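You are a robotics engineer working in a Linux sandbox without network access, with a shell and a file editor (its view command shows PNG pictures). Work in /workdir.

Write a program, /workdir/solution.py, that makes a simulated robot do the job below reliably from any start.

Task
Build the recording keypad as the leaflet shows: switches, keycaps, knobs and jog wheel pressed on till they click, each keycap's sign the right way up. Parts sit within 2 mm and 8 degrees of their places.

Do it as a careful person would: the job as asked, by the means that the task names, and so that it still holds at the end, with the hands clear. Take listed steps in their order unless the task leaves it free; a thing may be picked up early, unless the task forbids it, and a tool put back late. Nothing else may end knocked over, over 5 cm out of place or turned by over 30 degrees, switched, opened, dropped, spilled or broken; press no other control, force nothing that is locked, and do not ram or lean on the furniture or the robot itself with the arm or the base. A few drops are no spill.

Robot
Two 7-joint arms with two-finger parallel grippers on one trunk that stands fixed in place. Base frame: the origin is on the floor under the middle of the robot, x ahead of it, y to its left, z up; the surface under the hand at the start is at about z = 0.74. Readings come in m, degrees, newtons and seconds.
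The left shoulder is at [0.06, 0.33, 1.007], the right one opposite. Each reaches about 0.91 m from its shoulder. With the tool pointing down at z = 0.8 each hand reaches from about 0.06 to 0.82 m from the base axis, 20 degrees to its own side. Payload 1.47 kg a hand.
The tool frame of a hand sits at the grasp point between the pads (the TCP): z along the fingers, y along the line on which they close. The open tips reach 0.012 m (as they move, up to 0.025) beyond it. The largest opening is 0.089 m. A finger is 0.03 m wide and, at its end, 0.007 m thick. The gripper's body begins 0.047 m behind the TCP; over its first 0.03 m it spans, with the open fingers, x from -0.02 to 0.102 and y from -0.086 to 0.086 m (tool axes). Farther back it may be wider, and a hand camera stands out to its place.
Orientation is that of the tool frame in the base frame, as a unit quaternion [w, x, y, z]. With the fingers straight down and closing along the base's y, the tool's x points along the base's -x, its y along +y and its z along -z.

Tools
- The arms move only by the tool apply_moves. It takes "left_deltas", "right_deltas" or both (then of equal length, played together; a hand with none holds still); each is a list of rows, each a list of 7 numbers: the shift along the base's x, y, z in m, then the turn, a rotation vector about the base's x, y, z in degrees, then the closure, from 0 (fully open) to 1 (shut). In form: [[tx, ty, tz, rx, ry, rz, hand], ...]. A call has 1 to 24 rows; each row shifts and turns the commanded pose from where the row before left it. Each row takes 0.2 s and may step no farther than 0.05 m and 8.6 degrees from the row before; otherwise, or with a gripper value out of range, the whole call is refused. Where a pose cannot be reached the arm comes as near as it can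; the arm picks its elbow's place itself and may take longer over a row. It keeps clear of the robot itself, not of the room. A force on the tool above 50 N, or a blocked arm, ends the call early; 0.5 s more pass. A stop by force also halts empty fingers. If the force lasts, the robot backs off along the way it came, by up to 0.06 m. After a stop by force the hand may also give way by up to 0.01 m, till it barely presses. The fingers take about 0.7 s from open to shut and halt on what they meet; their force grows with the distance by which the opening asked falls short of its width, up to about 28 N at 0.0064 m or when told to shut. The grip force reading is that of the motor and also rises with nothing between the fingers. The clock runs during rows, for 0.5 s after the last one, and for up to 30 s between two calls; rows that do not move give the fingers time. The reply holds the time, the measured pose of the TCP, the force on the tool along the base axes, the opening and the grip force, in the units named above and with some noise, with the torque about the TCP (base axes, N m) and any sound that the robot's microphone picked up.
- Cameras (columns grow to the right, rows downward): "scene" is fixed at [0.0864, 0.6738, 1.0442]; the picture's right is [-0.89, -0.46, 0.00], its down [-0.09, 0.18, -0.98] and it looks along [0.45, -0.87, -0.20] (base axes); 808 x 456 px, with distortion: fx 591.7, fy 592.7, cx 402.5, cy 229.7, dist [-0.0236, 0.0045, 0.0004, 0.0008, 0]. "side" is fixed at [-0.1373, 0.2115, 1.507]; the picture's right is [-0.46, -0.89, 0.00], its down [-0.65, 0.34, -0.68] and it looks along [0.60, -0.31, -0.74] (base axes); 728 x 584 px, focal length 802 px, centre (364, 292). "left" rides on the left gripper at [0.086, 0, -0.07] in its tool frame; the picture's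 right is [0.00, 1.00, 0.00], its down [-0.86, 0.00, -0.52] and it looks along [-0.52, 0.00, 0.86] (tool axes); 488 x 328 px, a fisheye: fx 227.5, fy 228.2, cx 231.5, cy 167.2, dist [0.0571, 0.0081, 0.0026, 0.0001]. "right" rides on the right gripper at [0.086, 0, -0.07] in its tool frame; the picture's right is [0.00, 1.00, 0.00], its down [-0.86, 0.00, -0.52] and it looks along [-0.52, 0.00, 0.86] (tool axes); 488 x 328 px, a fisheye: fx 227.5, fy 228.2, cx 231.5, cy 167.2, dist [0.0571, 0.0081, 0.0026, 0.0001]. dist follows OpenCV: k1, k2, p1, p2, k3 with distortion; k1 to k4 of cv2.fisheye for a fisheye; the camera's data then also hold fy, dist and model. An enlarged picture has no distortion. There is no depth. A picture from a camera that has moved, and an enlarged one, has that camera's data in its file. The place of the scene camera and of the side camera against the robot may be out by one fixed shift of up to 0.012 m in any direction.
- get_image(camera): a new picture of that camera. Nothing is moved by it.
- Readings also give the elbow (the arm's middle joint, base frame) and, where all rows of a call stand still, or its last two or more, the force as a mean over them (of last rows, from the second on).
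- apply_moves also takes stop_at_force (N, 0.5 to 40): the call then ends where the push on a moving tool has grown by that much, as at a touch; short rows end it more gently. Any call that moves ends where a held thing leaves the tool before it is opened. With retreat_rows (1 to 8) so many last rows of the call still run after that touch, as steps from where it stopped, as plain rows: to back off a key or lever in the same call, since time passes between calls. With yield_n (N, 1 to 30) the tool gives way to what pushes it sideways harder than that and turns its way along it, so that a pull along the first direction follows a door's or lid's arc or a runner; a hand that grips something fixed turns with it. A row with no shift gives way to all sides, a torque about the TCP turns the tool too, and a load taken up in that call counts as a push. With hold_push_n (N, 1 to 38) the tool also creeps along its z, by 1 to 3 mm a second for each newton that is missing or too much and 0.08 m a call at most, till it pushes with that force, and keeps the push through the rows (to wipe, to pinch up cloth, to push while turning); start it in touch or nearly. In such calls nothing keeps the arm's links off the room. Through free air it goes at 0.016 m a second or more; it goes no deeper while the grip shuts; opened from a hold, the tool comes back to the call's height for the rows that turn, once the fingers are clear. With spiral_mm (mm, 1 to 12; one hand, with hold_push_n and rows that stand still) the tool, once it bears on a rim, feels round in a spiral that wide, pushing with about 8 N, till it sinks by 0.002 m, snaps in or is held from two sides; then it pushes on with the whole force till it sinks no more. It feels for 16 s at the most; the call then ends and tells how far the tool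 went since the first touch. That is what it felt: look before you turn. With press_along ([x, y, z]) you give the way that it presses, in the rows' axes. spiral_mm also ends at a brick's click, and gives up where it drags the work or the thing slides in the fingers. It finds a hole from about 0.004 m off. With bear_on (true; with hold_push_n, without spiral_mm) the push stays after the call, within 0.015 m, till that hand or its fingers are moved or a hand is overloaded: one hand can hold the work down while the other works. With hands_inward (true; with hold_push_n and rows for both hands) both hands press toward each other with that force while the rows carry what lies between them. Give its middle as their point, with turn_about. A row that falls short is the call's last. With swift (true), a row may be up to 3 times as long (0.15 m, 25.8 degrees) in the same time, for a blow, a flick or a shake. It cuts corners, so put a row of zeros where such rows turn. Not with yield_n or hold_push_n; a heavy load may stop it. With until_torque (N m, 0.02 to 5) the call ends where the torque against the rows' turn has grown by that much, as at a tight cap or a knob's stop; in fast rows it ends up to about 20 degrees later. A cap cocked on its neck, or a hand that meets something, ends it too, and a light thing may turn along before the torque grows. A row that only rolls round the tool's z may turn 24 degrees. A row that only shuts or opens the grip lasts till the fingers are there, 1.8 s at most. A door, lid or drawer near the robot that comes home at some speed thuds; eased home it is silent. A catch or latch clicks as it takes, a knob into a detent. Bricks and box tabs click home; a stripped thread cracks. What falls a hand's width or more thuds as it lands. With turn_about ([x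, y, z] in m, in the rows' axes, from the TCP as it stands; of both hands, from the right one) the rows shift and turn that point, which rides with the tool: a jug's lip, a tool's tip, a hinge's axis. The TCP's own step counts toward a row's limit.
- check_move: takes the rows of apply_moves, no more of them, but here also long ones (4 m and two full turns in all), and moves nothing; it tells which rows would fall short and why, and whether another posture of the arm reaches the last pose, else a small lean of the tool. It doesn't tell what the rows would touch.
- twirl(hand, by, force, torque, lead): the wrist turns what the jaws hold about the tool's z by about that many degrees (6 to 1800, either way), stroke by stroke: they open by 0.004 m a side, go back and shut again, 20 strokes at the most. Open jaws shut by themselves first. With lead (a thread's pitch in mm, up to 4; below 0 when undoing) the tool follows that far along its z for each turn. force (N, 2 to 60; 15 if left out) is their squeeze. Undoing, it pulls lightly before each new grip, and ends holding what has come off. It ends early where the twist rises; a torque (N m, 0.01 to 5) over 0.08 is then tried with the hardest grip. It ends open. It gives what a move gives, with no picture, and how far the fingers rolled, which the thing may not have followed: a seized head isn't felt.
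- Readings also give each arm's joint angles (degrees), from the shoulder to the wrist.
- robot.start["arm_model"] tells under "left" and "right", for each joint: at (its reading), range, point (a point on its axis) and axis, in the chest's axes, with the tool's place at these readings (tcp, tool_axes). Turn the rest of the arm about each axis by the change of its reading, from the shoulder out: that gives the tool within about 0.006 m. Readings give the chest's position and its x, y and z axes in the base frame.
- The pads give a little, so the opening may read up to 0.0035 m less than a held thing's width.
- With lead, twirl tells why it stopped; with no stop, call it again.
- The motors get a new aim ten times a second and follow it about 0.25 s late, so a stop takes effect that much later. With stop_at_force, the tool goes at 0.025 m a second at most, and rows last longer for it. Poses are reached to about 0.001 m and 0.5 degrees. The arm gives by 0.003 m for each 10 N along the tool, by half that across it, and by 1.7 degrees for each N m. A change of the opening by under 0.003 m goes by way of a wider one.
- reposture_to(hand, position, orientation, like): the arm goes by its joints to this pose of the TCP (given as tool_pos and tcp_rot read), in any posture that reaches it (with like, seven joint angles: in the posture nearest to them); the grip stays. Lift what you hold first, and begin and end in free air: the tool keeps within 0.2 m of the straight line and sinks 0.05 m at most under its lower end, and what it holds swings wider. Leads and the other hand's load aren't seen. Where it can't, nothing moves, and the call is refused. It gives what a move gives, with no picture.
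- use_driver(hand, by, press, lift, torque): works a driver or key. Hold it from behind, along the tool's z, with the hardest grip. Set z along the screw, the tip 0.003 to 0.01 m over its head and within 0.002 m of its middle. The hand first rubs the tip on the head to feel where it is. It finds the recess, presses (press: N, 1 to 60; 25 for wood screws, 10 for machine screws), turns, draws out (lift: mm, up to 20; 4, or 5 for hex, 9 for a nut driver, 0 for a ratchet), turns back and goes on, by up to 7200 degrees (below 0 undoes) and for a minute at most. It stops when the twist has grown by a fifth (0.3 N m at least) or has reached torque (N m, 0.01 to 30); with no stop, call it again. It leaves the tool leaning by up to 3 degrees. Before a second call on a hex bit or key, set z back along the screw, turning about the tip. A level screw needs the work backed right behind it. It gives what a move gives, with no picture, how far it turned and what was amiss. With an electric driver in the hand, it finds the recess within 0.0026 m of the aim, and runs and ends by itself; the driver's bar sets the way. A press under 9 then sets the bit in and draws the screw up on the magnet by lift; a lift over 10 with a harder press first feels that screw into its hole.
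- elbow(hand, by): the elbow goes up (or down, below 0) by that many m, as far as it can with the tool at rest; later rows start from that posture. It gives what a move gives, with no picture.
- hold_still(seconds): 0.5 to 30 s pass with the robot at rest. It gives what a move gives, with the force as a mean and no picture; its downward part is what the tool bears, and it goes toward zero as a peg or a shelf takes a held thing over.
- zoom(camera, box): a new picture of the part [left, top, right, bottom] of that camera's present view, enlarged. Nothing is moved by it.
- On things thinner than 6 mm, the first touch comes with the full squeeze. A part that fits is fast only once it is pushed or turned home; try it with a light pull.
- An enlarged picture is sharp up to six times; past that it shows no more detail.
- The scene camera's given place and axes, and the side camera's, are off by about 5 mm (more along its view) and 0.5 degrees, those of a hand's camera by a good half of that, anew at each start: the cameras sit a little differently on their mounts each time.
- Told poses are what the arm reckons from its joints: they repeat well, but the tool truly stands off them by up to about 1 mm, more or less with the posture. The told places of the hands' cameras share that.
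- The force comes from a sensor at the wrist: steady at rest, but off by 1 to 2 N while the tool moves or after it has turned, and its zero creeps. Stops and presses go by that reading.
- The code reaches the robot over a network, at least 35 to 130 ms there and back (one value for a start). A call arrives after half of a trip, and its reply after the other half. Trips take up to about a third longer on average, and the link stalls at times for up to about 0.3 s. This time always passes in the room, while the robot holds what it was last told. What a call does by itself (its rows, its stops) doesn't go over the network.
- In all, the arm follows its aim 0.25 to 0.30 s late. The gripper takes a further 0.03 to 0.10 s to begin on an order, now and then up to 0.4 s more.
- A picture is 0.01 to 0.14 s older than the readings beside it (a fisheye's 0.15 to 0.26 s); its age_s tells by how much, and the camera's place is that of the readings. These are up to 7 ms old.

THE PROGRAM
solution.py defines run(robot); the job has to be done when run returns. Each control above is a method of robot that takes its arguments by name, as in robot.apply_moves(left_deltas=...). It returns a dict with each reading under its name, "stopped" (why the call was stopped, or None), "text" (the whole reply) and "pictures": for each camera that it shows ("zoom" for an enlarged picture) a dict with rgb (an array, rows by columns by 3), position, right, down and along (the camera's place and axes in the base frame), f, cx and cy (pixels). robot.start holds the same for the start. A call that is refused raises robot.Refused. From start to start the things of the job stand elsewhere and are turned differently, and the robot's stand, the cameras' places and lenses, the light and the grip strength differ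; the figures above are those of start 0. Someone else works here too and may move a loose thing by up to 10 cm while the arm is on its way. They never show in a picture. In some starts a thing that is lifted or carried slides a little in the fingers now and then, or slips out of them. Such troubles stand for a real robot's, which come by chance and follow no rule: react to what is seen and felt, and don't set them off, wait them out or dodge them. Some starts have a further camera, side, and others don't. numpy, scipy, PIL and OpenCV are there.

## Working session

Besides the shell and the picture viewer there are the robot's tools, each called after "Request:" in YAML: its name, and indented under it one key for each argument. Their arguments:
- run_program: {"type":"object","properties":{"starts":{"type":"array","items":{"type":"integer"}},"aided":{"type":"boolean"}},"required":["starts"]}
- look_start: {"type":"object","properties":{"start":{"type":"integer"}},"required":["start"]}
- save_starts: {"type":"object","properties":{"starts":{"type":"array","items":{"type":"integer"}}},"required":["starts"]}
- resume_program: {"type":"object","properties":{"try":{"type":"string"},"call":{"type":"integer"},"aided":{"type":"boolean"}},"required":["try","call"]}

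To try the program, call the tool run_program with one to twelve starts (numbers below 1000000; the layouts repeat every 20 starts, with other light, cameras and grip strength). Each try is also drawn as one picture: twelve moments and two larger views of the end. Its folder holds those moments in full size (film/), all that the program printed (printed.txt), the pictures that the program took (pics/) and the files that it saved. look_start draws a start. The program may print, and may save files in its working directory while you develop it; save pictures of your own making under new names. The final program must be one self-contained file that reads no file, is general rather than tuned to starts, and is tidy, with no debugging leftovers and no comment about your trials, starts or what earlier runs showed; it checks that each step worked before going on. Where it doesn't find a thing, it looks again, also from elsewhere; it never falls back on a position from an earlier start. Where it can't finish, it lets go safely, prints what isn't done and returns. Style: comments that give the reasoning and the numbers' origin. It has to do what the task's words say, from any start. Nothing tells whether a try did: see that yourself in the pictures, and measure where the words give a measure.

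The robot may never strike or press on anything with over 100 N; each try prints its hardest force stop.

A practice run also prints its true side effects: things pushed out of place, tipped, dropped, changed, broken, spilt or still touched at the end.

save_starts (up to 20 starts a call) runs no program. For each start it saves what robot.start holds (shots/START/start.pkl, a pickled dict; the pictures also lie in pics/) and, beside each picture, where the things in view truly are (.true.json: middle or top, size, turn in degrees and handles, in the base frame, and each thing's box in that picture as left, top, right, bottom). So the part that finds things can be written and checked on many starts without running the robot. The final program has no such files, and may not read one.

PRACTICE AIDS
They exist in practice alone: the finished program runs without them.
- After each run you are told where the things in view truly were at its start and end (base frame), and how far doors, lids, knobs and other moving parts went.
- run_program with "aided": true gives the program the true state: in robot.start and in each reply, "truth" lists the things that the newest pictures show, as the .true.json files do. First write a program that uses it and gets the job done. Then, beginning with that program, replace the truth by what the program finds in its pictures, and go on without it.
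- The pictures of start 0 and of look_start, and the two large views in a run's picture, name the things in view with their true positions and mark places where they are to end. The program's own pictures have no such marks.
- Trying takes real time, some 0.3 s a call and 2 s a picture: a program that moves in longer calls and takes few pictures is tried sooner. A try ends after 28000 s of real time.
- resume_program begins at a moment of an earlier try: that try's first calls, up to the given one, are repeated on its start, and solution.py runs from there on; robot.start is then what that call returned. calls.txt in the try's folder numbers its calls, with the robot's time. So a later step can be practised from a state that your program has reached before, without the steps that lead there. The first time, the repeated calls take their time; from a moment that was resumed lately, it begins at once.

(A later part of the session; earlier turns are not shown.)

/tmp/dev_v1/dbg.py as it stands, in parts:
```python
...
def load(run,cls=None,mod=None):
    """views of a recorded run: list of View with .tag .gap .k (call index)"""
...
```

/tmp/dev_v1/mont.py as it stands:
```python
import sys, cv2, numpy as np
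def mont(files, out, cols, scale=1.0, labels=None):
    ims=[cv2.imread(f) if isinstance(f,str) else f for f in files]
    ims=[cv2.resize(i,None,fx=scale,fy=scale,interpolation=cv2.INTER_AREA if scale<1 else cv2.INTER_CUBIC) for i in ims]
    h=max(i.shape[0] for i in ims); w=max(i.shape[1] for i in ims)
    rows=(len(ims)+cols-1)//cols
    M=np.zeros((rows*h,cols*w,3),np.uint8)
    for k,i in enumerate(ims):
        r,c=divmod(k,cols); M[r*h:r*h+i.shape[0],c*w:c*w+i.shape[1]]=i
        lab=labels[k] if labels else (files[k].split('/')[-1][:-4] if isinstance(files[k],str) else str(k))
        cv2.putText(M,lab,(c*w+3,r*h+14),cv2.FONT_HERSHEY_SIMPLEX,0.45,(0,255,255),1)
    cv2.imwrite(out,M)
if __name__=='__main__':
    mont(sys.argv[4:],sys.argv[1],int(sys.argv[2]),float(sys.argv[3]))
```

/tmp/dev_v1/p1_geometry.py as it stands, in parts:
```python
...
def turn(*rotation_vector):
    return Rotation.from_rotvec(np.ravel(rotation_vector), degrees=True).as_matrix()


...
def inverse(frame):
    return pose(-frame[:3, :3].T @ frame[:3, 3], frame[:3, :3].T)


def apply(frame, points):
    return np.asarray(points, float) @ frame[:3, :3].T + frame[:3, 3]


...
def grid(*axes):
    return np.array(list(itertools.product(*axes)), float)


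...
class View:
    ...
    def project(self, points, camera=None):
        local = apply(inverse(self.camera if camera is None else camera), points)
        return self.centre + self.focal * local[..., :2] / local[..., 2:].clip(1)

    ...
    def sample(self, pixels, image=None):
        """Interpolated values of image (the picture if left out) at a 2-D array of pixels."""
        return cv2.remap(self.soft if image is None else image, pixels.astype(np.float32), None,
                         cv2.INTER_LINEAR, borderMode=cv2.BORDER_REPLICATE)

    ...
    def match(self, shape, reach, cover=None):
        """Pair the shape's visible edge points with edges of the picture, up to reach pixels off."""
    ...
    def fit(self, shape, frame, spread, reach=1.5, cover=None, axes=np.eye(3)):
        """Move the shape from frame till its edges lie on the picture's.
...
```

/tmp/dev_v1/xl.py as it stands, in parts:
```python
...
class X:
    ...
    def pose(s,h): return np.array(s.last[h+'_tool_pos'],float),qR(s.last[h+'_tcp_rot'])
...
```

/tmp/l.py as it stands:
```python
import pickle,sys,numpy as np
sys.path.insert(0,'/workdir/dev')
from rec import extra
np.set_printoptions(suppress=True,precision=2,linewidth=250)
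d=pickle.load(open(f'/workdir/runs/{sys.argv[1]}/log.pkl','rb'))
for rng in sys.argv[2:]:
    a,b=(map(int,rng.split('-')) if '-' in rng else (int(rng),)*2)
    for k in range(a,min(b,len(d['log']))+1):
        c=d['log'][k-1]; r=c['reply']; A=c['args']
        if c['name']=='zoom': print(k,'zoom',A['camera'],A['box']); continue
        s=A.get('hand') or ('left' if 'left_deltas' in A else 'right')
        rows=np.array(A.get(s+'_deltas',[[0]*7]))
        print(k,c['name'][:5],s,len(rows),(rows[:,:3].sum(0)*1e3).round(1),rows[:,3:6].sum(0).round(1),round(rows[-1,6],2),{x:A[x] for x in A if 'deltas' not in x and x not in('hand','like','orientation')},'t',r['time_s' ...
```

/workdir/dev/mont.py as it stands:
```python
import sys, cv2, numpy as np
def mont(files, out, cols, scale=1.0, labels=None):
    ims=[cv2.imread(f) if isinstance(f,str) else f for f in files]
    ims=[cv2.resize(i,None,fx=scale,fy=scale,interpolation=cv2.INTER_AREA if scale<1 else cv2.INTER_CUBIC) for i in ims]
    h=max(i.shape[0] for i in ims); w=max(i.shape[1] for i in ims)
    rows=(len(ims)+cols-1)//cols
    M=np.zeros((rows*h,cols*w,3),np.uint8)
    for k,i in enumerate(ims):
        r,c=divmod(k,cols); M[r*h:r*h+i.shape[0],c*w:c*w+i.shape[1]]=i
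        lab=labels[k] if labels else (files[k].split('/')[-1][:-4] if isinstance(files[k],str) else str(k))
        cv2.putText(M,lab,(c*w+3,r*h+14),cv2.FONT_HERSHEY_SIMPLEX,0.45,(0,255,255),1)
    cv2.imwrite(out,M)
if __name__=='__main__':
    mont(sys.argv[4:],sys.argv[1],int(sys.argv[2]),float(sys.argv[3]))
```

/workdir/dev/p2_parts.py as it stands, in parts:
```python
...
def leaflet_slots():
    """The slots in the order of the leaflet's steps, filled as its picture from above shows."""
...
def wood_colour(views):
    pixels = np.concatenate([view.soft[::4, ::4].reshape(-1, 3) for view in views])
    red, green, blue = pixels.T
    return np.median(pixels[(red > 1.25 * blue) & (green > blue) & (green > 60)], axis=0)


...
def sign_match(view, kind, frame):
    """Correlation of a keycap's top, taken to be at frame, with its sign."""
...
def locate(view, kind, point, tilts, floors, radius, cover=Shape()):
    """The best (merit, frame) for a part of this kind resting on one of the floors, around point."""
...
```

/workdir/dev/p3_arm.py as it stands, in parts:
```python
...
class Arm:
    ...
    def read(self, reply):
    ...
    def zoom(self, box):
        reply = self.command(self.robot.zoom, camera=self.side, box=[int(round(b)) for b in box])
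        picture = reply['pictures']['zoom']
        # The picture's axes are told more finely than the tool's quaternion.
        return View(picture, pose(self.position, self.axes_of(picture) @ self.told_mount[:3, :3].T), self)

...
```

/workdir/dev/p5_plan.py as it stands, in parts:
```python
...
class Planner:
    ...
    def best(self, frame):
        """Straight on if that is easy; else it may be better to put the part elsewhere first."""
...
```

Request:
run_program:
  starts: [2,8]

```text
start 2: the program ran to its end; ended at 568 s after 417 calls; force stops 0; side effects: none; picture: runs/011_start2/film.png
truly, at the start (base frame, m): keypad case middle [0.441, 0.071, 0.757], turned -3.0 degrees; key switch middle [0.404, 0.319, 0.749], turned -69.0 degrees; key switch middle [0.477, 0.359, 0.749], turned -149.0 degrees; key switch middle [0.487, 0.245, 0.754], turned -90.0 degrees; key switch middle [0.595, 0.227, 0.749], turned -102.0 degrees; key switch middle [0.572, 0.311, 0.749], turned -144.0 degrees; key switch middle [0.701, 0.232, 0.749], turned 65.0 degrees; key switch middle [0.537, 0.245, 0.754], turned -90.0 degrees; key switch middle [0.537, 0.215, 0.754], turned -90.0 degrees; blue keycap middle [0.625, -0.054, 0.745], turned -118.0 degrees; black keycap middle [0.503, -0.251, 0.745], turned 162.0 degrees; green keycap middle [0.616, -0.12, 0.745], turned -7.0 degrees; red keycap middle [0.5, -0.142, 0.745], turned 18.0 degrees; orange keycap middle [0.556, -0.147, 0.745], turned 60.0 degrees; purple keycap middle [0.585, -0.071, 0.745], turned -67.0 degrees; yellow keycap middle [0.63, 0.09, 0.745], turned 122.0 degrees
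truly, at the end (base frame, m): keypad case middle [0.441, 0.071, 0.757], turned -3.0 degrees; key switch middle [0.369, 0.074, 0.763], turned -93.0 degrees; key switch middle [0.394, 0.073, 0.763], turned 177.0 degrees; key switch middle [0.419, 0.071, 0.763], turned -93.0 degrees; key switch middle [0.444, 0.07, 0.763], turned -93.0 degrees; key switch middle [0.441, 0.025, 0.763], turned 176.0 degrees; key switch middle [0.367, 0.029, 0.763], turned -3.0 degrees; key switch middle [0.392, 0.028, 0.763], turned 177.0 degrees; key switch middle [0.416, 0.027, 0.763], turned -94.0 degrees; blue keycap middle [0.367, 0.029, 0.775], turned -3.0 degrees; black keycap middle [0.392, 0.028, 0.775], turned -3.0 degrees; green keycap middle [0.416, 0.027, 0.775], turned -3.0 degrees; red keycap middle [0.441, 0.025, 0.775], turned -3.0 degrees; orange keycap middle [0.369, 0.074, 0.775], turned -3.0 degrees; purple keycap middle [0.394, 0.073, 0.775], turned -3.0 degrees; yellow keycap middle [0.419, 0.071, 0.775], turned -3.0 degrees
not done: []
real 818

start 8: the program ran to its end; ended at 565 s after 433 calls; force stops 0; side effects: none; picture: runs/011_start8/film.png
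truly, at the start (base frame, m): keypad case middle [0.462, 0.06, 0.757], turned -90.0 degrees; key switch middle [0.396, 0.294, 0.754], turned -95.0 degrees; key switch middle [0.271, 0.248, 0.749], turned 38.0 degrees; key switch middle [0.498, 0.272, 0.749], turned -38.0 degrees; key switch middle [0.289, 0.117, 0.749], turned -109.0 degrees; key switch middle [0.445, 0.336, 0.748], turned -81.0 degrees; key switch middle [0.443, 0.26, 0.754], turned -95.0 degrees; key switch middle [0.441, 0.23, 0.754], turned -95.0 degrees; key switch middle [0.439, 0.201, 0.754], turned -95.0 degrees; blue keycap middle [0.369, -0.169, 0.745], turned 73.0 degrees; black keycap middle [0.306, -0.227, 0.745], turned 91.0 degrees; green keycap middle [0.493, -0.224, 0.745], turned -86.0 degrees; red keycap middle [0.308, -0.047, 0.745], turned -145.0 degrees; orange keycap middle [0.337, -0.296, 0.745], turned -163.0 degrees; purple keycap middle [0.337, -0.124, 0.745], turned -148.0 degrees; yellow keycap middle [0.603, -0.039, 0.745], turned -62.0 degrees
truly, at the end (base frame, m): keypad case middle [0.461, 0.06, 0.757], turned -90.0 degrees; key switch middle [0.415, 0.082, 0.763], turned -179.0 degrees; key switch middle [0.46, 0.107, 0.763], turned 0.0 degrees; key switch middle [0.415, 0.107, 0.763], turned -90.0 degrees; key switch middle [0.46, 0.082, 0.763], turned -90.0 degrees; key switch middle [0.415, 0.057, 0.763], turned 90.0 degrees; key switch middle [0.415, 0.132, 0.763], turned -90.0 degrees; key switch middle [0.46, 0.057, 0.763], turned -90.0 degrees; key switch middle [0.46, 0.132, 0.763], turned -90.0 degrees; blue keycap middle [0.415, 0.132, 0.775], turned -90.0 degrees; black keycap middle [0.415, 0.107, 0.775], turned -90.0 degrees; green keycap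 middle [0.415, 0.082, 0.775], turned -90.0 degrees; red keycap middle [0.415, 0.057, 0.775], turned -90.0 degrees; orange keycap middle [0.46, 0.132, 0.775], turned -90.0 degrees; purple keycap middle [0.46, 0.107, 0.775], turned -90.0 degrees; yellow keycap middle [0.46, 0.082, 0.775], turned -90.0 degrees
not done: []
real 828
```

```bash
cd /workdir; cut -c1-170 runs/011_start8/notes.txt | grep -v " case " | awk 'NR<=3 || /TROUBLE|move|down|more|home|False/ || NR>55' | head -130
```

```text
32 t37 mount left 4 [-2.48  1.08  0.2  -0.21 -0.05  0.    2.45  3.13  0.05] 0.33
42 t59 mount right 4 [ 1.16 -1.27 -6.94  0.2   0.04  0.05 -0.58  0.35 -0.06] 0.62
42 t59 survey [462.76  59.35 762.  ] -89.9 red ke:0.73@309,-47 purple:0.72@337,-124 teal k:0.66@493,187 white :0.65@300,59 yellow:0.64@603,-38 green :0.63@492,-223 blue k
55 t96 press True [ 0.  -0.3] [ 0.   0.6 -0. ] [-1.4 -2.9  4.5] False
59 t99 home switch 0.62 [0.1 0.  0. ] -0.0
74 t116 home switch 0.54 [ 0.2 -0.   0. ] 0.5
86 t131 press True [-0.1  0. ] [ 0.1  0.2 -0.1] [-1.8 -2.5  4.8] False
90 t134 home switch 0.59 [0.1 0.  0. ] 0.0
106 t151 home switch 0.53 [ 0. -0.  0.] -0.1
124 t174 home switch 0.6 [-0.  0.  0.] 0.2
139 t192 home switch 0.65 [0. 0. 0.] 0.3
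141 t195 plan left 4.0 move [401. 293. 781.] tw 1 lean 0 [302. 150. 740.] -13 [-6.   0.  26.4]
148 t206 down [-0.   0.7  0.2] 0 [ 0.2 -0.2  0. ] True
163 t223 press True [0.1 0.6] [-0.5 -0.2  0.1] [-1.8  1.6  6.4] False
167 t225 home switch 0.63 [-0.  0.  0.] 0.5
169 t228 plan left 0.8 move [441. 359. 766.] tw -85 lean 62 [ 462. -128.  740.] -89 [-5.5  0.  28.5]
176 t244 down [ 0.  -0.4 -0.2] -34 [-0.3 -0.2  0.3] True
180 t248 inspect switch 0.76 (([ 462.6, -127.9,  749.5]), 38, 0)
180 t248 plan left 0.4 seat [ 463. -128.  776.] tw -93 lean 0 [416.  58. 754.] -52 [ 0.   0.  26.4]
183 t253 grip 14.0 [ 0.3  0.1 -0.1] [ 27  44  27  91 -23  51 -79]
185 t255 hold 0.63 [ 0.6 -0.  -0. ] [ 0.  -0.4 -0. ] gap 14.0
191 t262 press True [0.2 0.5] [-0.3 -0.2  0.6] [-2.3  2.5  7.2] False
195 t265 home switch 0.66 [0.  0.  0.1] -0.0
197 t268 inspect orange keycap 0.74 (([ 339.9, -296.8,  745.5]), -163, 0)
197 t268 plan left 0.9 seat [ 340. -297.  768.] tw -97 lean 0 [461. 132. 770.] -64 [ 0.   0.  22.7]
200 t272 grip 17.8 [ 0.  -0.4 -0. ] [ 49  62  31  62 -31  63 -84]
202 t276 hold 0.45 [ 2.1 -0.  -1. ] [-0.3  3.2 -0. ] gap 17.8
208 t282 press True [ 0.4 -0.1] [-0.2 -0.2  0.1] [-2.3  1.   5.9] False
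212 t285 home orange keycap 0.64 [ 0.1 -0.  -0.1] 0.1
214 t288 inspect purple keycap 0.84 (([ 338.1, -123.6,  745.5]), -147, 0)
214 t288 plan left 0.6 seat [ 336. -125.  768.] tw -89 lean 0 [461. 108. 770.] -60 [-3.   0.  22.7]
217 t293 grip 17.5 [-0.7 -1.8  0.1] [ 29  34  32 112 -26  42 -71]
219 t296 hold 0.69 [ 0.7 -0.   0.1] [ 0.  -0.2 -0. ] gap 17.5
222 t299 press True [0.2 0.2] [-0.4 -0.1 -0.4] [-1.1  1.9  3.1] False
226 t301 home purple keycap 0.62 [ 0.1 -0.  -0. ] 0.2
228 t304 inspect yellow keycap 0.83 (([603.4, -39. , 745.5]), -63, 0)
228 t304 plan left 0.5 seat [605. -42. 768.] tw -28 lean 0 [461.  83. 770.] -58 [-3.  -0.  22.7]
231 t308 grip 17.5 [0.7 0.1 0.1] [ 24  52  14  74 -13  55 -22]
233 t311 hold 0.67 [-0.5 -0.  -0.3] [-0.   0.1 -0. ] gap 17.5
239 t317 press True [-0.9 -0.2] [ 0.3  0.  -0.3] [-2.8  1.7  5.6] False
243 t320 home yellow keycap 0.77 [ 0.1 -0.  -0.1] 0.3
245 t322 inspect white keycap 0.83 (([300.1,  59.6, 745.5]), 66, 0)
245 t322 plan left 1.3 seat [301.  62. 768.] tw -66 lean 0 [461.  58. 770.] 125 [ 3.  -0.  22.7]
248 t327 grip 17.5 [-0.2 -0.2  0.3] [ 14   5  33 152  -6  25 -63]
251 t334 hold 0.48 [ 0.3 -0.   0.1] [ 0.  -0.1 -0. ] gap 17.5
255 t338 press True [ 0.1 -0.1] [-0.   0.1 -0.6] [ 0.4 -1.7  1.4] False
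258 t340 home white keycap 0.6 [-0.1 -0.  -0.1] -0.0
260 t343 inspect blue keycap 0.87 (([ 370.1, -168.6,  745.5]), 73, 0)
260 t343 plan left 1.3 seat [ 370. -169.  768.] tw 131 lean 0 [416. 132. 770.] -61 [ 0.   0.  22.7]
263 t348 grip 17.5 [ 0.3 -0.6  0.5] [ 40  39  21  99 -18  46 142]
265 t354 hold 0.76 [-0.8 -0.1 -0.2] [-0.   0.3 -0. ] gap 17.5
268 t357 press True [-0.1  0.2] [ 0.3 -0.1  0.1] [-2.7  2.2  6.6] False
272 t360 home blue keycap 0.72 [ 0.  -0.  -0.1] 0.1
274 t363 inspect black keycap 0.8 (([ 305.6, -226.7,  745.5]), 92, 0)
274 t363 plan left 1.2 seat [ 306. -224.  768.] tw -22 lean 0 [416. 107. 770.] 123 [ 3.  -0.  22.7]
277 t369 grip 17.5 [-0.2 -0.   0.8] [ 34  49  40  92 -37  53  -1]
280 t375 hold 0.65 [ 0.4 -0.1 -0.2] [-0. -0.  0.] gap 17.5
284 t380 press True [0.2 0.3] [-0.3 -0.3 -0.4] [-0.5  0.8  3. ] False
288 t382 home black keycap 0.73 [-0.1  0.  -0.1] -0.1
292 t393 inspect green keycap 0.9 (([ 492.4, -224.3,  745.5]), -86, 0)
292 t393 plan right 0.7 seat [ 493. -227.  768.] tw 81 lean 0 [415.  82. 770.] 41 [ 3.   0.  22.7]
295 t399 grip 0.0 [-0.4  0.4  0.4] [-14  18  27 134 -16  30 -69]
295 t399 TROUBLE the fingers did not close on the green keycap
319 t420 survey [462.1   60.34 762.  ] -89.8 red ke:0.78@307,-46 green :0.69@427,-290 teal k:0.63@493,188 pink k:0.60@506,337 gold k:0.58@543,235 jog wh:0.50@619,-276
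323 t430 inspect green keycap 0.89 (([ 429.8, -289. ,  745.5]), -88, 0)
323 t430 plan right 0.7 seat [ 430. -292.  768.] tw 86 lean 0 [416.  82. 770.] 41 [ 3.  -0.  22.7]
326 t435 grip 17.8 [-0.5  0.6 -0.1] [-20   6  26 150  -7  24 -80]
328 t439 hold 0.61 [-2.   0.2 -0.2] [0.  0.6 0. ] gap 17.8
332 t443 press True [ 0.2 -0.3] [ 0.4  0.2 -0.3] [-1.5 -2.   5. ] False
336 t446 home green keycap 0.64 [ 0. -0. -0.] -0.1
338 t448 inspect red keycap 0.9 (([307.9, -47.4, 745.5]), -145, 0)
338 t448 plan right 0.6 seat [305. -49. 768.] tw -14 lean 0 [415.  57. 770.] 43 [ 3.  -0.  22.7]
341 t453 grip 17.8 [0.1 0.5 0.3] [ 11   8  36 149 -10  26  21]
343 t456 hold 0.62 [-0.3  0.2  0. ] [0.  0.4 0. ] gap 17.8
349 t461 press True [-0.9  0.1] [-0.  -0.2 -0.1] [-2.9 -2.6  5.2] False
353 t464 home red keycap 0.71 [ 0.1  0.  -0.1] 0.8
357 t471 inspect gold knob 0.65 (([542.2, 235. , 748.6]), 0, 0)
357 t471 plan left 0.2 seat [542. 235. 770.] tw -79 lean 0 [508. 128. 762.] -66 [ 0.   0.  21.3]
360 t476 grip 17.5 [ 1.  -0.7  0.4] [-14  25  25 123 -18  36 -66]
362 t478 hold 0.67 [-0.1 -0.   0.1] [ 0.  -0.1 -0. ] gap 17.5
368 t484 press False [-0.4  0.1] [ 0.2 -0.5  9.3] [-0.2  0.3  0. ] True
371 t486 hold 0.6 [-0.2 -0.  -0.1] [-0.  -0.5 -0. ] gap 17.5
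377 t493 press True [ 0.4 -0.1] [-0.1  0.2 -0.6] [-2.6  1.   5.2] False
381 t496 home gold knob 0.69 [-0.2  0.  -0.1] 0.0
383 t497 inspect teal knob 0.65 (([492.8, 188.5, 748.6]), 0, 0)
383 t497 plan left 0.2 seat [493. 188. 770.] tw -72 lean 0 [509.  87. 762.] -61 [ 0.   0.  21.3]
386 t502 grip 17.5 [0.6 0.8 0.7] [-10  20  27 131 -17  32 -60]
388 t504 hold 0.67 [ 0.2 -0.1  0.2] [-0.  0. -0.] gap 17.5
394 t511 press True [-0.8  0. ] [-0.1  0.5 -0.1] [0.1 0.  0.3] True
397 t513 home teal knob 0.67 [-0.2 -0.  -0.1] -0.0
399 t515 inspect pink knob 0.66 (([505.8, 336.9, 748.6]), 0, 0)
399 t515 plan left 0.3 seat [506. 337. 770.] tw -61 lean 0 [509.  45. 762.] -57 [ 0.   0.  21.3]
402 t520 grip 17.5 [ 0.6 -0.3  0. ] [-19  17  18 133 -10  31 -54]
404 t523 hold 0.68 [-0.1 -0.   0.2] [-0.   0.2  0. ] gap 17.5
410 t532 press True [0.1 0.5] [-0.3  0.1 -0.4] [-2.1  1.3  4.3] False
414 t534 home pink knob 0.72 [-0.2 -0.  -0. ] 0.0
418 t542 inspect jog wheel 0.72 (([ 618.9, -277.3,  747.9]), 0, 0)
418 t542 plan right 0.4 seat [ 619. -277.  768.] tw -5 lean 0 [441.   0. 762.] -10 [ 0.   0.  20.6]
421 t548 grip 43.7 [ 0.4 -0.7  0.4] [-17  36  24 106 -21  43  18]
423 t551 hold 0.76 [ 0.2  0.2 -0.2] [-0.1 -0.2 -0. ] gap 43.7
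428 t557 press True [0.1 0.1] [0.1 0.3 0.3] [ 0.   0.3 -0.6] True
431 t559 home jog wheel 0.71 [-0.   0.   0.2] -0.0
```

View /workdir/runs/011_start8/film.png

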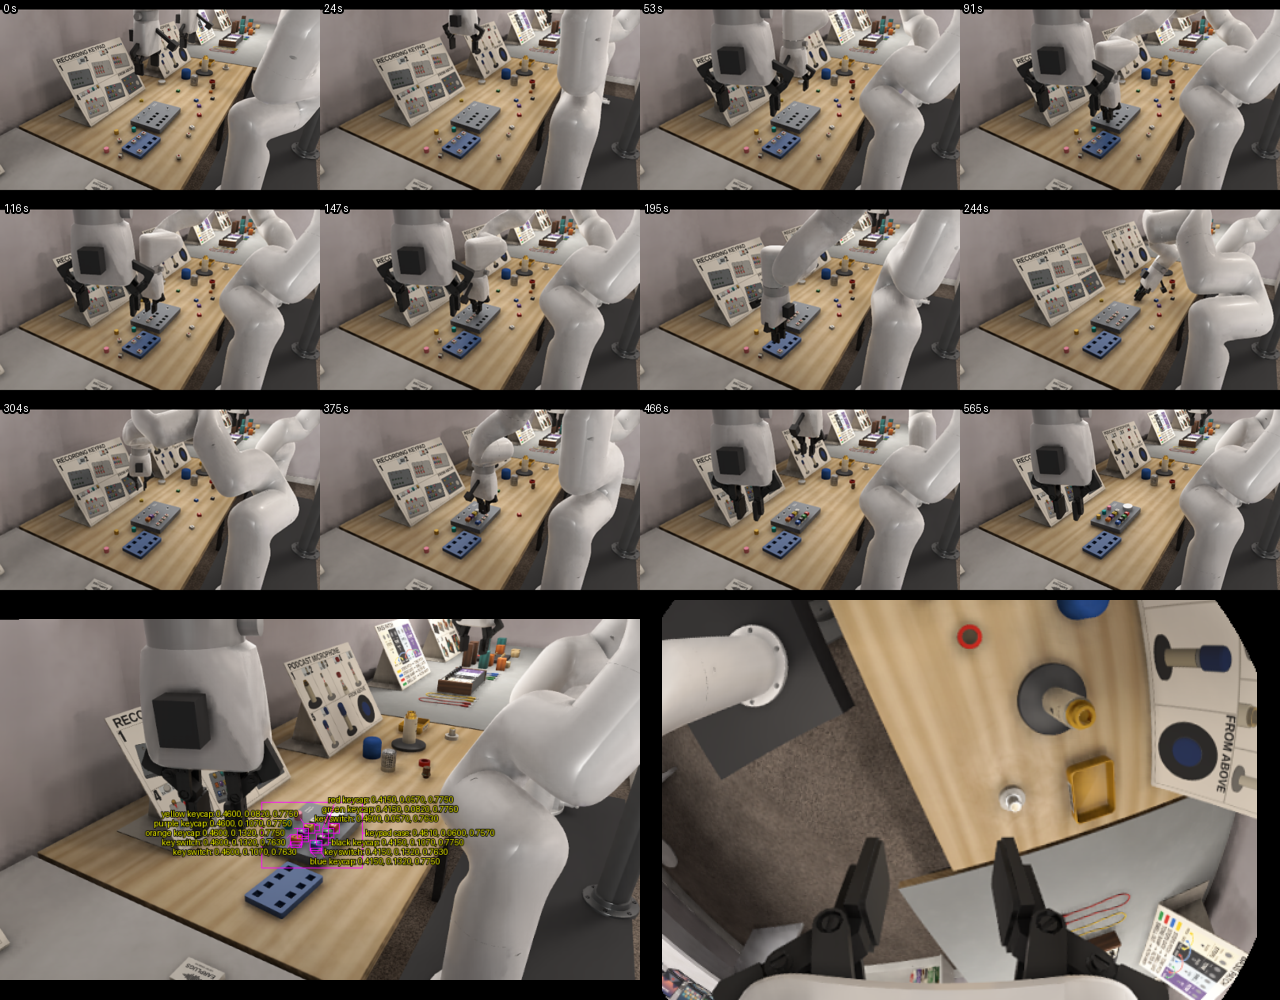

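```bash
cd /workdir; ls runs/002_start0/pics | head -30; ls runs/011_start8/pics | tail -3; cat > /tmp/t6.py <<'E'
import sys,pickle,glob; sys.path.insert(0,'/workdir/dev')
from p1_geometry import *
from mont import mont
f=sorted(glob.glob('/workdir/runs/002_start0/pics/*zoom*.png'))
mont(f[:12],'/workdir/view/v.png',4,0.5)
E
timeout 100 python3 /tmp/t6.py
```

```text
000_left.json
000_left.png
000_right.json
000_right.png
000_scene.json
000_scene.png
000_side.json
000_side.png
001_zoom.json
001_zoom.png
002_zoom.json
002_zoom.png
004_left.json
004_left.png
005_zoom.json
005_zoom.png
006_zoom.json
006_zoom.png
468_zoom.png
475_zoom.json
475_zoom.png
```

View /workdir/view/v.png

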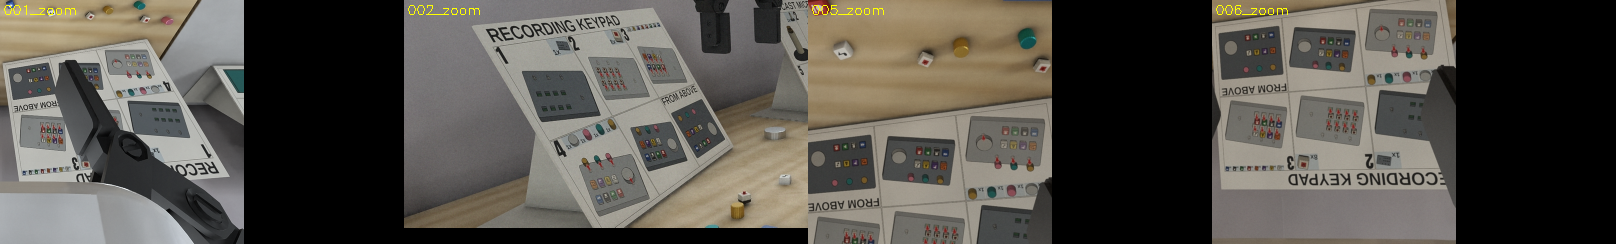

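```bash
cd /workdir; cat > /tmp/t6.py <<'E'
import sys,pickle,glob; sys.path.insert(0,'/workdir/dev')
from p1_geometry import *
from mont import mont
ref=cv2.imread('/workdir/runs/002_start0/pics/002_zoom.png')
src=np.float32([[136,52],[502,17],[659,301],[392,470]]); W,H=900,600
ref=cv2.warpPerspective(ref,cv2.getPerspectiveTransform(src,np.float32([[0,0],[W,0],[W,H],[0,H]])),(W,H),flags=cv2.INTER_CUBIC)
sift=cv2.SIFT_create(5000,contrastThreshold=0.01); kr,dr=sift.detectAndCompute(cv2.GaussianBlur(ref,(0,0),1),None)
out=[];lab=[]
for st in range(20):
    pics=pickle.load(open(f'/workdir/shots/{st}/start.pkl','rb'))['pictures']; best=(0,None,None)
    for n,p in pics.items():
      for x0 in (650,760):
        # look at a plane leaning back 60 degrees
        u,v=np.meshgrid(np.arange(2000)*.5,np.arange(900)*.5); s=380-v
        P=np.stack([x0+s*.5,500-u,740+s*.866],-1); L=(P-np.array(p['position'])*1e3)@np.array([p['right'],p['down'],p['along']]).T
        if n in('left','right'):
            r=np.hypot(L[...,0],L[...,1]); th=np.arctan2(r,L[...,2]); k=th*np.polyval([*p['dist'][::-1],1],th**2)/r
        else: k=1/L[...,2].clip(1)
        im=cv2.remap(np.ascontiguousarray(p['rgb'][...,::-1]),(L[...,0]*k*p['f']+p['cx']).astype('f4'),(L[...,1]*k*p['f']+p['cy']).astype('f4'),cv2.INTER_CUBIC)
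        k2,d2=sift.detectAndCompute(im,None)
        if d2 is None or len(k2)<10: continue
        M=[m for m,q in cv2.BFMatcher().knnMatch(dr,d2,k=2) if m.distance<.8*q.distance]
        if len(M)<12: continue
        Hm,inl=cv2.findHomography(np.float32([k2[m.trainIdx].pt for m in M]),np.float32([kr[m.queryIdx].pt for m in M]),cv2.RANSAC,8)
        if Hm is None: continue
        w=cv2.warpPerspective(im,Hm,(W,H))[340:570,600:900]
        sc=np.corrcoef(cv2.GaussianBlur(w,(0,0),2).ravel(),cv2.GaussianBlur(ref[340:570,600:900],(0,0),2).ravel())[0,1]
        if sc>best[0]: best=(sc,w,n)
    w=best[1] if best[1] is not None else np.zeros((230,300,3),np.uint8)
    h=cv2.cvtColor(w,cv2.COLOR_BGR2HSV).astype(float); h[...,1]*=1.6; h[...,2]*=1.5
    out.append(cv2.cvtColor(h.clip(0,255).astype(np.uint8),cv2.COLOR_HSV2BGR)); lab.append(f'{st} {best[2]} {best[0]:.2f}')
mont(out,'/workdir/view/v.png',5,1,lab)
E
timeout 500 python3 /tmp/t6.py 2>&1 | tail -3
```

```text
  c /= stddev[:, None]
numpy/lib/_function_base_impl.py:3066: RuntimeWarning: invalid value encountered in divide
  c /= stddev[None, :]
```

View /workdir/view/v.png

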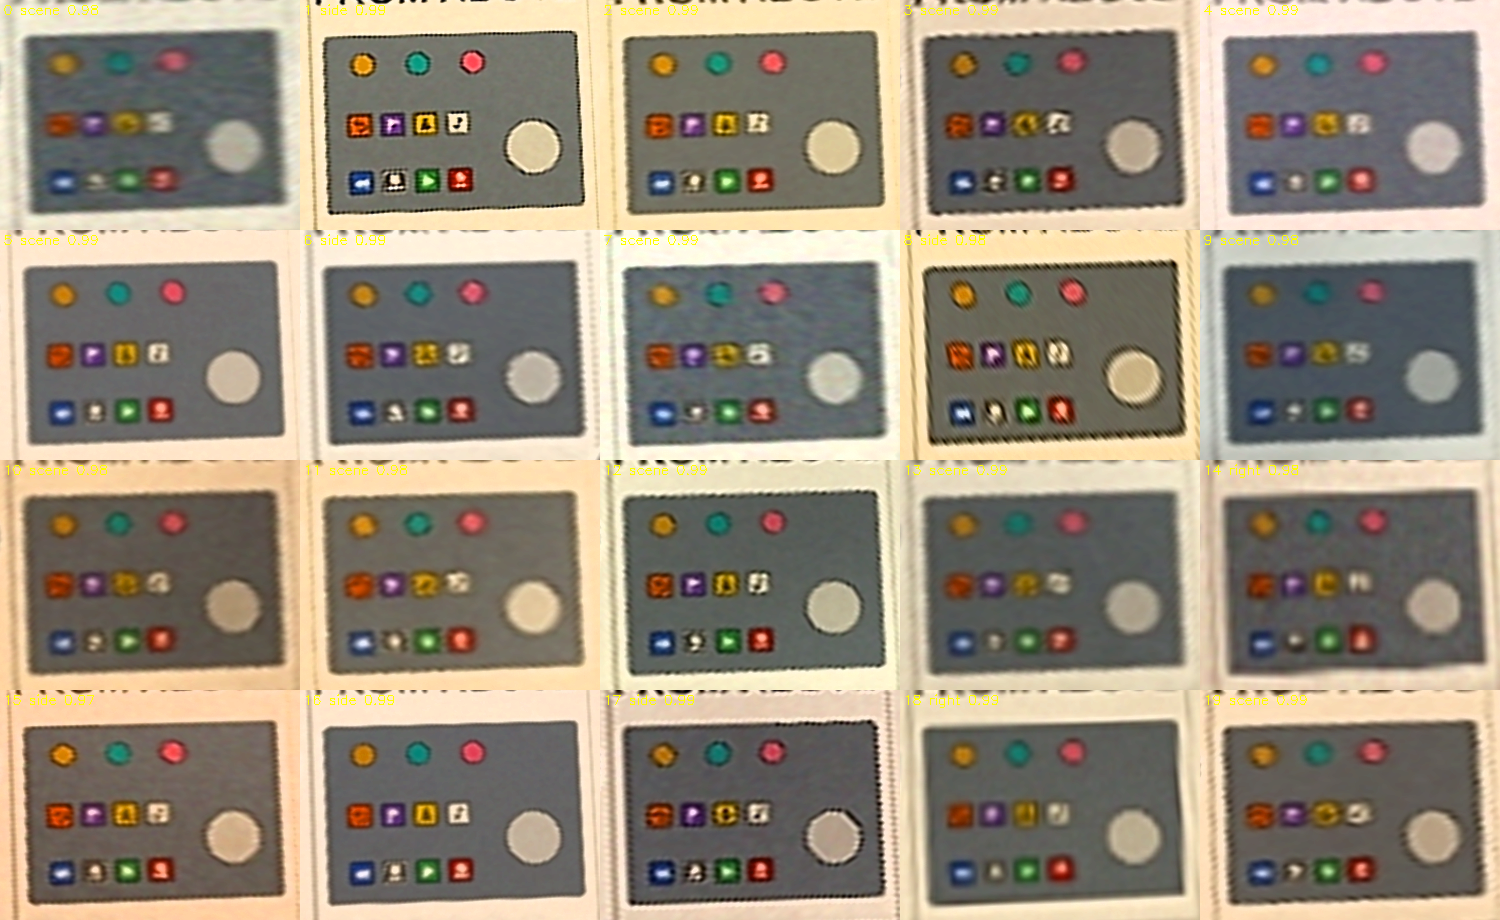

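```bash
cd /workdir; cat > dev/summ.py <<'E'
"""short digest of runs' notes"""
import sys,re,glob,numpy as np
for run in sys.argv[1:]:
  for d in sorted(glob.glob(f'/workdir/runs/{run}*')):
    L=open(d+'/notes.txt').read().splitlines(); print('==',d.split('/')[-1],L[-1].split()[1])
    def vals(key,i): return [float(re.findall(r'-?\d+\.\d+',l.split(key)[1])[i]) for l in L if key in l]
    print('  min inspect %.2f hold %.2f case %.2f home %.2f'%tuple(min(vals(k,0) or [9]) for k in (' inspect ',' hold ',' case ',' home ')) if not any('TROUBLE the case' in l for l in L) else '')
    first=True
    for l in L:
        w=l.split(); k=w[2]; f=[float(x) for x in re.findall(r'-?\d+\.\d*',l)]
        if k=='survey':
            P=re.findall(r'([a-z ]+):(\d\.\d+)@(\S+)',l); print('  ',w[0],'survey',len(P),[f'{a.strip()}:{b}@{c}' for a,b,c in P if float(b)<.42 or '/T' in c]); continue
        if (k in('TROUBLE','examine','rescue','note') or ' move ' in l or 'press False' in l or 'more' in l or (k=='plan' and f[0]>5) or (k=='inspect' and f[0]<.5) or (k=='case' and f[0]<.5) or (k=='home' and f[0]<.45)
            or (k=='hold' and (f[0]<.42 or max(map(abs,f[1:4]))>2.5 or max(map(abs,f[4:7]))>3)) or (k=='mount' and (f[-1]>.8 or w[4]!='4'))): print('  ',re.sub(r'\s+',' ',l)[:150])
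E
python3 dev/summ.py 011; python3 - <<'E'
import sys,glob; sys.path.insert(0,'/workdir/dev')
from mont import mont
mont([sorted(glob.glob(f'/workdir/runs/011_start{s}/pics/*zoom.png'))[k] for s in (2,8) for k in (-5,-1)],'/workdir/view/v.png',4,0.8)
E
```

```text
== 011_start2 t561
  min inspect 0.70 hold 0.36 case 0.58 home 0.60
   42 survey 20 []
   149 t213 plan left 4.2 move [581. 317. 776.] tw 37 lean 0 [408. -92. 740.] 41 [-11. 0. 26.4]
   179 t255 hold 0.36 [1.7 0.1 0.1] [0. 0. 0.] gap 18.0
   306 t427 TROUBLE the fingers did not close on the gold knob
   330 survey 4 []
   359 t492 press False [ 0.9 -0. ] [ 0.4 -0.1 9.3] [-1.2 -0.4 -0.6] True
   403 t550 press False [0.9 0.3] [-0.2 0.6 9.2] [ 0. -0.4 -0.3] True
== 011_start8 t559
  min inspect 0.65 hold 0.26 case 0.62 home 0.53
   42 survey 20 ['switch:0.52@446,336/T99', 'pink k:0.36@507,337']
   49 t89 hold 0.4 [0.1 0.2 0. ] [ 0.1 -0.1 -0. ] gap 14.0
   97 t142 hold 0.48 [-0.5 0.1 -0.6] [0.9 3.5 0.1] gap 14.0
   141 t195 plan left 4.0 move [401. 293. 781.] tw 1 lean 0 [302. 150. 740.] -13 [-6. 0. 26.4]
   169 t228 plan left 0.8 move [441. 359. 766.] tw -85 lean 62 [ 462. -128. 740.] -89 [-5.5 0. 28.5]
   174 t239 hold 0.26 [-0.2 -0. -0.1] [-0. -0.4 0. ] gap 14.7
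   202 t276 hold 0.45 [ 2.1 -0. -1. ] [-0.3 3.2 -0. ] gap 17.8
   295 t399 TROUBLE the fingers did not close on the green keycap
   319 survey 6 []
   368 t484 press False [-0.4 0.1] [ 0.2 -0.5 9.3] [-0.2 0.3 0. ] True
```

View /workdir/view/v.png

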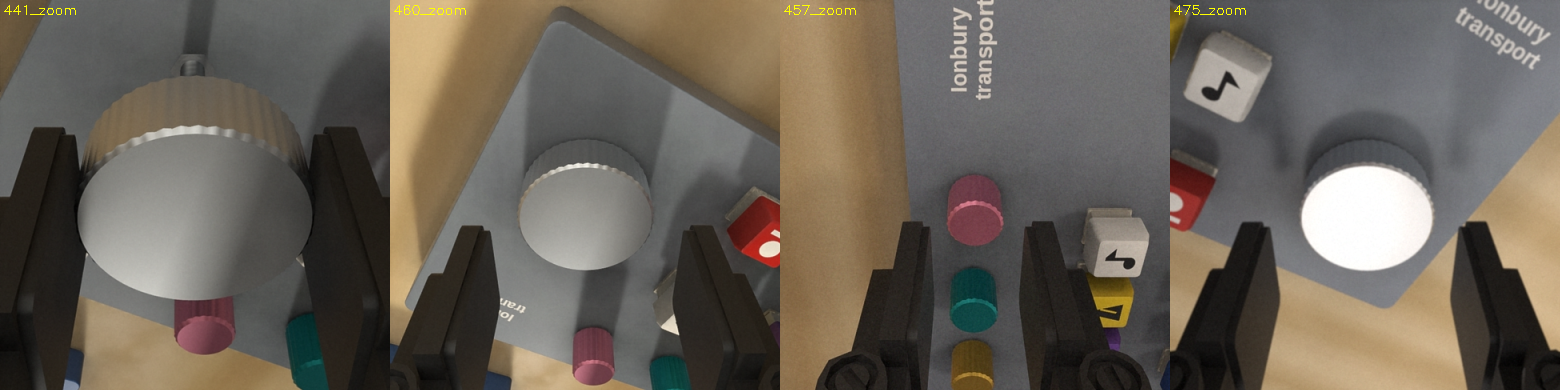

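```bash
cd /workdir; timeout 100 python3 /tmp/l.py 011_start2 354-368 398-403 | cut -c1-150; cat > /tmp/v.py <<'E'
import sys; sys.path.insert(0,'/workdir/dev')
from dbg import *
ims=[];lab=[]
for a in sys.argv[1:]:
    if '_' in a: d=pickle.load(open(f'/workdir/runs/{a}/log.pkl','rb')); run=a; continue
    ims.append(cv2.resize(np.ascontiguousarray(d['log'][int(a)-1]['reply']['pictures']['zoom']['rgb'][...,::-1]),(360,360),interpolation=cv2.INTER_AREA)); lab.append(run+' '+a)
mont(ims,'/workdir/view/v.png',min(4,len(ims)),1,lab)
E
timeout 100 python3 /tmp/v.py 011_start2 179 011_start8 49 97 174 202 251 219 185
```

```text
354 zoom left [139, 77, 327, 266]
355 apply left 5 [  0.5   1.1 -20. ] [0.2 0.2 0. ] 1.0 {'stop_at_force': 4} t 487.9 pos [417.5 119.9 806.9] F [0.0, -0.1, 0.4] gap 17.2 J [-14   8  44
356 apply left 1 [ 0.8  0.7 -0.2] [0.2 0.2 0. ] 1.0 {} t 488.8 pos [419.  120.6 806.8] F [0.0, 0.2, -0.1] gap 17.2 J [-14   9  44 139 -11  36 -85] []
357 apply left 1 [-0.7  0.  -0.1] [-0.4 -0.3  0.2] 1.0 {} t 489.6 pos [417.5 121.1 806.8] F [0.2, 0.1, 0.1] gap 17.2 J [-14   8  44 140 -10  34 -85] [
358 apply left 1 [ 0.8 -0.5 -0.1] [ 0.2  0.2 -0.5] 1.0 {} t 490.4 pos [419.2 120.6 807. ] F [-0.4, 0.2, -0.1] gap 17.2 J [-14   9  44 139 -10  35 -86]
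359 apply left 8 [ -0.9   0.  -17.7] [ 0.2 -0.4  0.4] 1.0 {'stop_at_force': 9} t 492.1 pos [418.7 120.5 801.1] F [-1.2, -0.4, -0.6] gap 17.2 J [-14  1
360 apply left 4 [ 0.   0.  17.9] [0. 0. 0.] 1.0 {} t 493.6 pos [418.8 120.2 819.4] F [0.1, 0.0, 0.0] gap 17.2 J [-15   6  45 139  -8  37 -88] []
361 apply left 2 [-0.5  0.4  7.4] [-0.3 -0.1  0.3] 1.0 {} t 494.6 pos [418.1 120.7 826.9] F [-0.1, 0.2, -0.1] gap 17.2 J [-15   4  45 139  -5  38 -90]
362 zoom left [194, 177, 272, 254]
363 zoom left [138, 76, 327, 265]
364 apply left 5 [  0.   -0.2 -20. ] [ 0.3 -0.  -0.2] 1.0 {'stop_at_force': 4} t 496.7 pos [417.7 120.7 806.8] F [0.2, 0.3, 0.0] gap 17.2 J [-14   8  
365 apply left 1 [ 0.4 -0.2  0.1] [-0.3  0.  -0.2] 1.0 {} t 497.5 pos [418.7 120.3 806.7] F [0.4, 0.1, 0.3] gap 17.2 J [-14   8  44 140 -10  35 -86] [
366 apply left 1 [-0.6  0.2  0.2] [ 0.3 -0.2  0.3] 1.0 {} t 498.4 pos [417.7 120.5 806.8] F [0.0, -0.3, 0.1] gap 17.2 J [-14   8  44 140 -10  35 -85] 
367 apply left 1 [ 0.4 -0.   0.1] [-0.3 -0.1 -0.2] 1.0 {} t 499.2 pos [418.7 120.3 806.8] F [-0.4, 0.0, 0.3] gap 17.2 J [-14   8  44 140 -10  34 -86] 
368 apply left 7 [ -0.6   0.2 -17.3] [ 0.4  0.4 -0.2] 1.0 {'stop_at_force': 9} t 501.3 pos [417.8 120.3 791.8] F [-1.5, 1.8, 7.2] gap 17.2 J [-12  11 
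398 zoom right [141, 81, 325, 265]
399 apply right 4 [  0.6  -1.6 -19.1] [ 0.  -0.2  0.1] 1.0 {'stop_at_force': 4} t 545.2 pos [499.5  46.  805.9] F [0.1, 0.2, -0.5] gap 43.6 J [  7  39
400 apply right 1 [0.4 0.1 0.2] [ 0.1 -0.1  0.1] 1.0 {} t 546.0 pos [499.4  46.1 806.1] F [0.2, 0.5, -0.9] gap 43.6 J [  7  39  40 100 -31  52 123] []
401 apply right 1 [ 0.5 -0.  -0. ] [0.2 0.4 0.1] 1.0 {} t 546.9 pos [499.9  45.7 806. ] F [0.0, 0.2, -0.7] gap 43.6 J [  7  39  40 100 -30  52 123] []
402 apply right 1 [-0.   0.4  0.1] [-0.4  0.1  0.1] 1.0 {} t 547.7 pos [500.8  46.4 806.4] F [0.1, -0.1, -0.7] gap 43.6 J [  7  39  40  99 -30  53 123
403 apply right 8 [ -0.9  -0.3 -17.7] [ 0.2 -0.1  0.1] 1.0 {'stop_at_force': 9} t 549.5 pos [499.7  46.7 800.4] F [0.0, -0.4, -0.3] gap 43.6 J [  8  4
```

View /workdir/view/v.png

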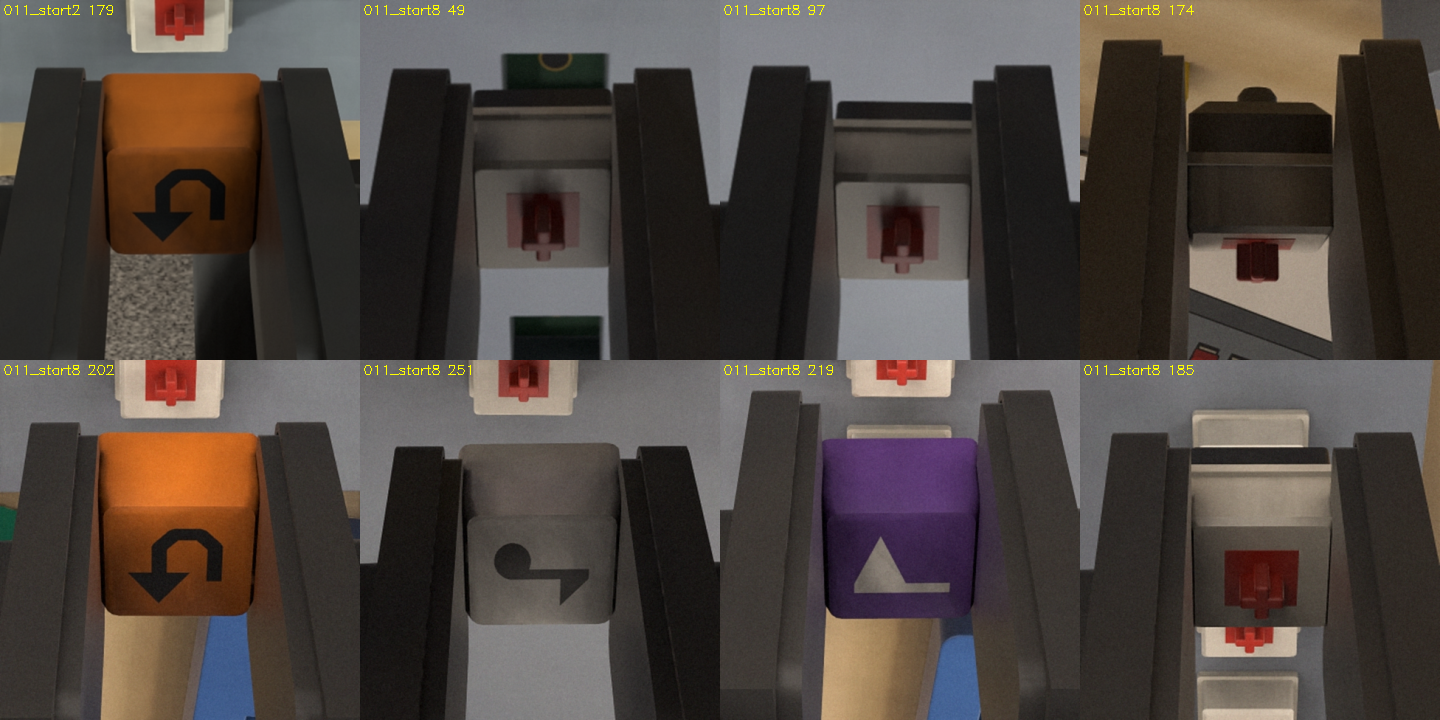

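```bash
cd /workdir; cat > /tmp/t7.py <<'E'
import sys,re; sys.path.insert(0,'/workdir/dev')
from dbg import *
from p6_job import *
def mounts(run,arms):
    for l in open(f'/workdir/runs/{run}/notes.txt'):
        if ' mount ' in l:
            f=[float(x) for x in l.split('[')[1].split(']')[0].split()]; a=arms[l.split()[3]]; a.mount=a.told_mount@pose(f[:3],turn(f[3:6]))
if __name__=='__main__':
  ims=[]
  for run in ('011_start2','011_start8'):
    d,arms,V=load(run); mounts(run,arms)
    for s,a in arms.items(): a.wood=wood_colour([v for v in V[:12] if v.arm is a])
    K={s.kind.name:s.kind for s in leaflet_slots()}; seen=set()
    for l in open(f'/workdir/runs/{run}/notes.txt'):
        m=re.match(r'(\d+) \S+ inspect (\w+ keycap) \S+ \(\(\[(.*?)\]',l)
        if m and m[2] not in seen:
            seen.add(m[2]); v=[v for v in V if v.k==int(m[1])-1][0]; kind=K[m[2]]; pt=np.array(eval(m[3]))
            sc,fr=locate(v,kind,pt,[0],[TABLE],5); fb=v.fit(kind.body,fr,np.array([1.5,1.5,0.01,0,0,3]),1.0)
            print(run,m[2],round(sc,2),(inverse(fb)@fr)[:3,3].round(2),round(sign_match(v,kind,fb),2),apply(fb,kind.middle).round(1))
            st=(np.arange(200)-99.5)/10; g=grid(-st,st,[kind.height])[:,[1,0,2]]
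            im=np.ascontiguousarray(v.sample(v.project(apply(fb,g)).reshape(200,200,2)).clip(0,255).astype(np.uint8)[...,::-1])
            for line in kind.sign: cv2.polylines(im,[np.round((np.array(line)*[10,-10]+99.5)*16).astype(np.int32)],True,(0,255,0),1,cv2.LINE_AA,4)
            ims.append(im)
  mont(ims,'/workdir/view/v.png',8,1,['']*16)
E
timeout 300 python3 /tmp/t7.py
```

```text
011_start2 orange keycap 0.81 [-0.01 -0.03  0.  ] 0.94 [ 555.4 -149.3  745.5]
011_start2 purple keycap 0.89 [-0.02  0.    0.  ] 0.97 [585.7 -71.4 745.5]
011_start2 yellow keycap 0.84 [-0.03 -0.02  0.  ] 0.97 [630.1  89.3 745.5]
011_start2 white keycap 0.85 [-0.   -0.01  0.  ] 0.96 [607.6  21.9 745.5]
011_start2 blue keycap 0.89 [-0.01  0.    0.  ] 0.98 [625.4 -53.8 745.5]
011_start2 black keycap 0.84 [ 0.01 -0.    0.  ] 0.97 [ 502.4 -250.2  745.5]
011_start2 green keycap 0.86 [-0.01  0.    0.  ] 0.98 [ 615.3 -118.7  745.5]
011_start2 red keycap 0.85 [-0.02 -0.02  0.  ] 0.98 [ 500.2 -141.6  745.5]
011_start8 orange keycap 0.75 [-0.01 -0.01 -0.  ] 0.92 [ 339.9 -296.8  745.5]
011_start8 purple keycap 0.84 [-0.02  0.01  0.  ] 0.97 [ 338.  -123.6  745.5]
011_start8 yellow keycap 0.83 [-0.04 -0.    0.  ] 0.96 [603.5 -39.1 745.5]
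011_start8 white keycap 0.83 [ 0.01 -0.    0.  ] 0.96 [300.1  59.6 745.5]
011_start8 blue keycap 0.87 [-0.01 -0.01  0.  ] 0.97 [ 370.1 -168.6  745.5]
011_start8 black keycap 0.8 [ 0.01 -0.01 -0.  ] 0.97 [ 305.6 -226.6  745.5]
011_start8 green keycap 0.91 [ 0.01 -0.01  0.  ] 0.99 [ 492.4 -224.3  745.5]
011_start8 red keycap 0.9 [0.02 0.01 0.  ] 0.98 [308.  -47.4 745.5]
```

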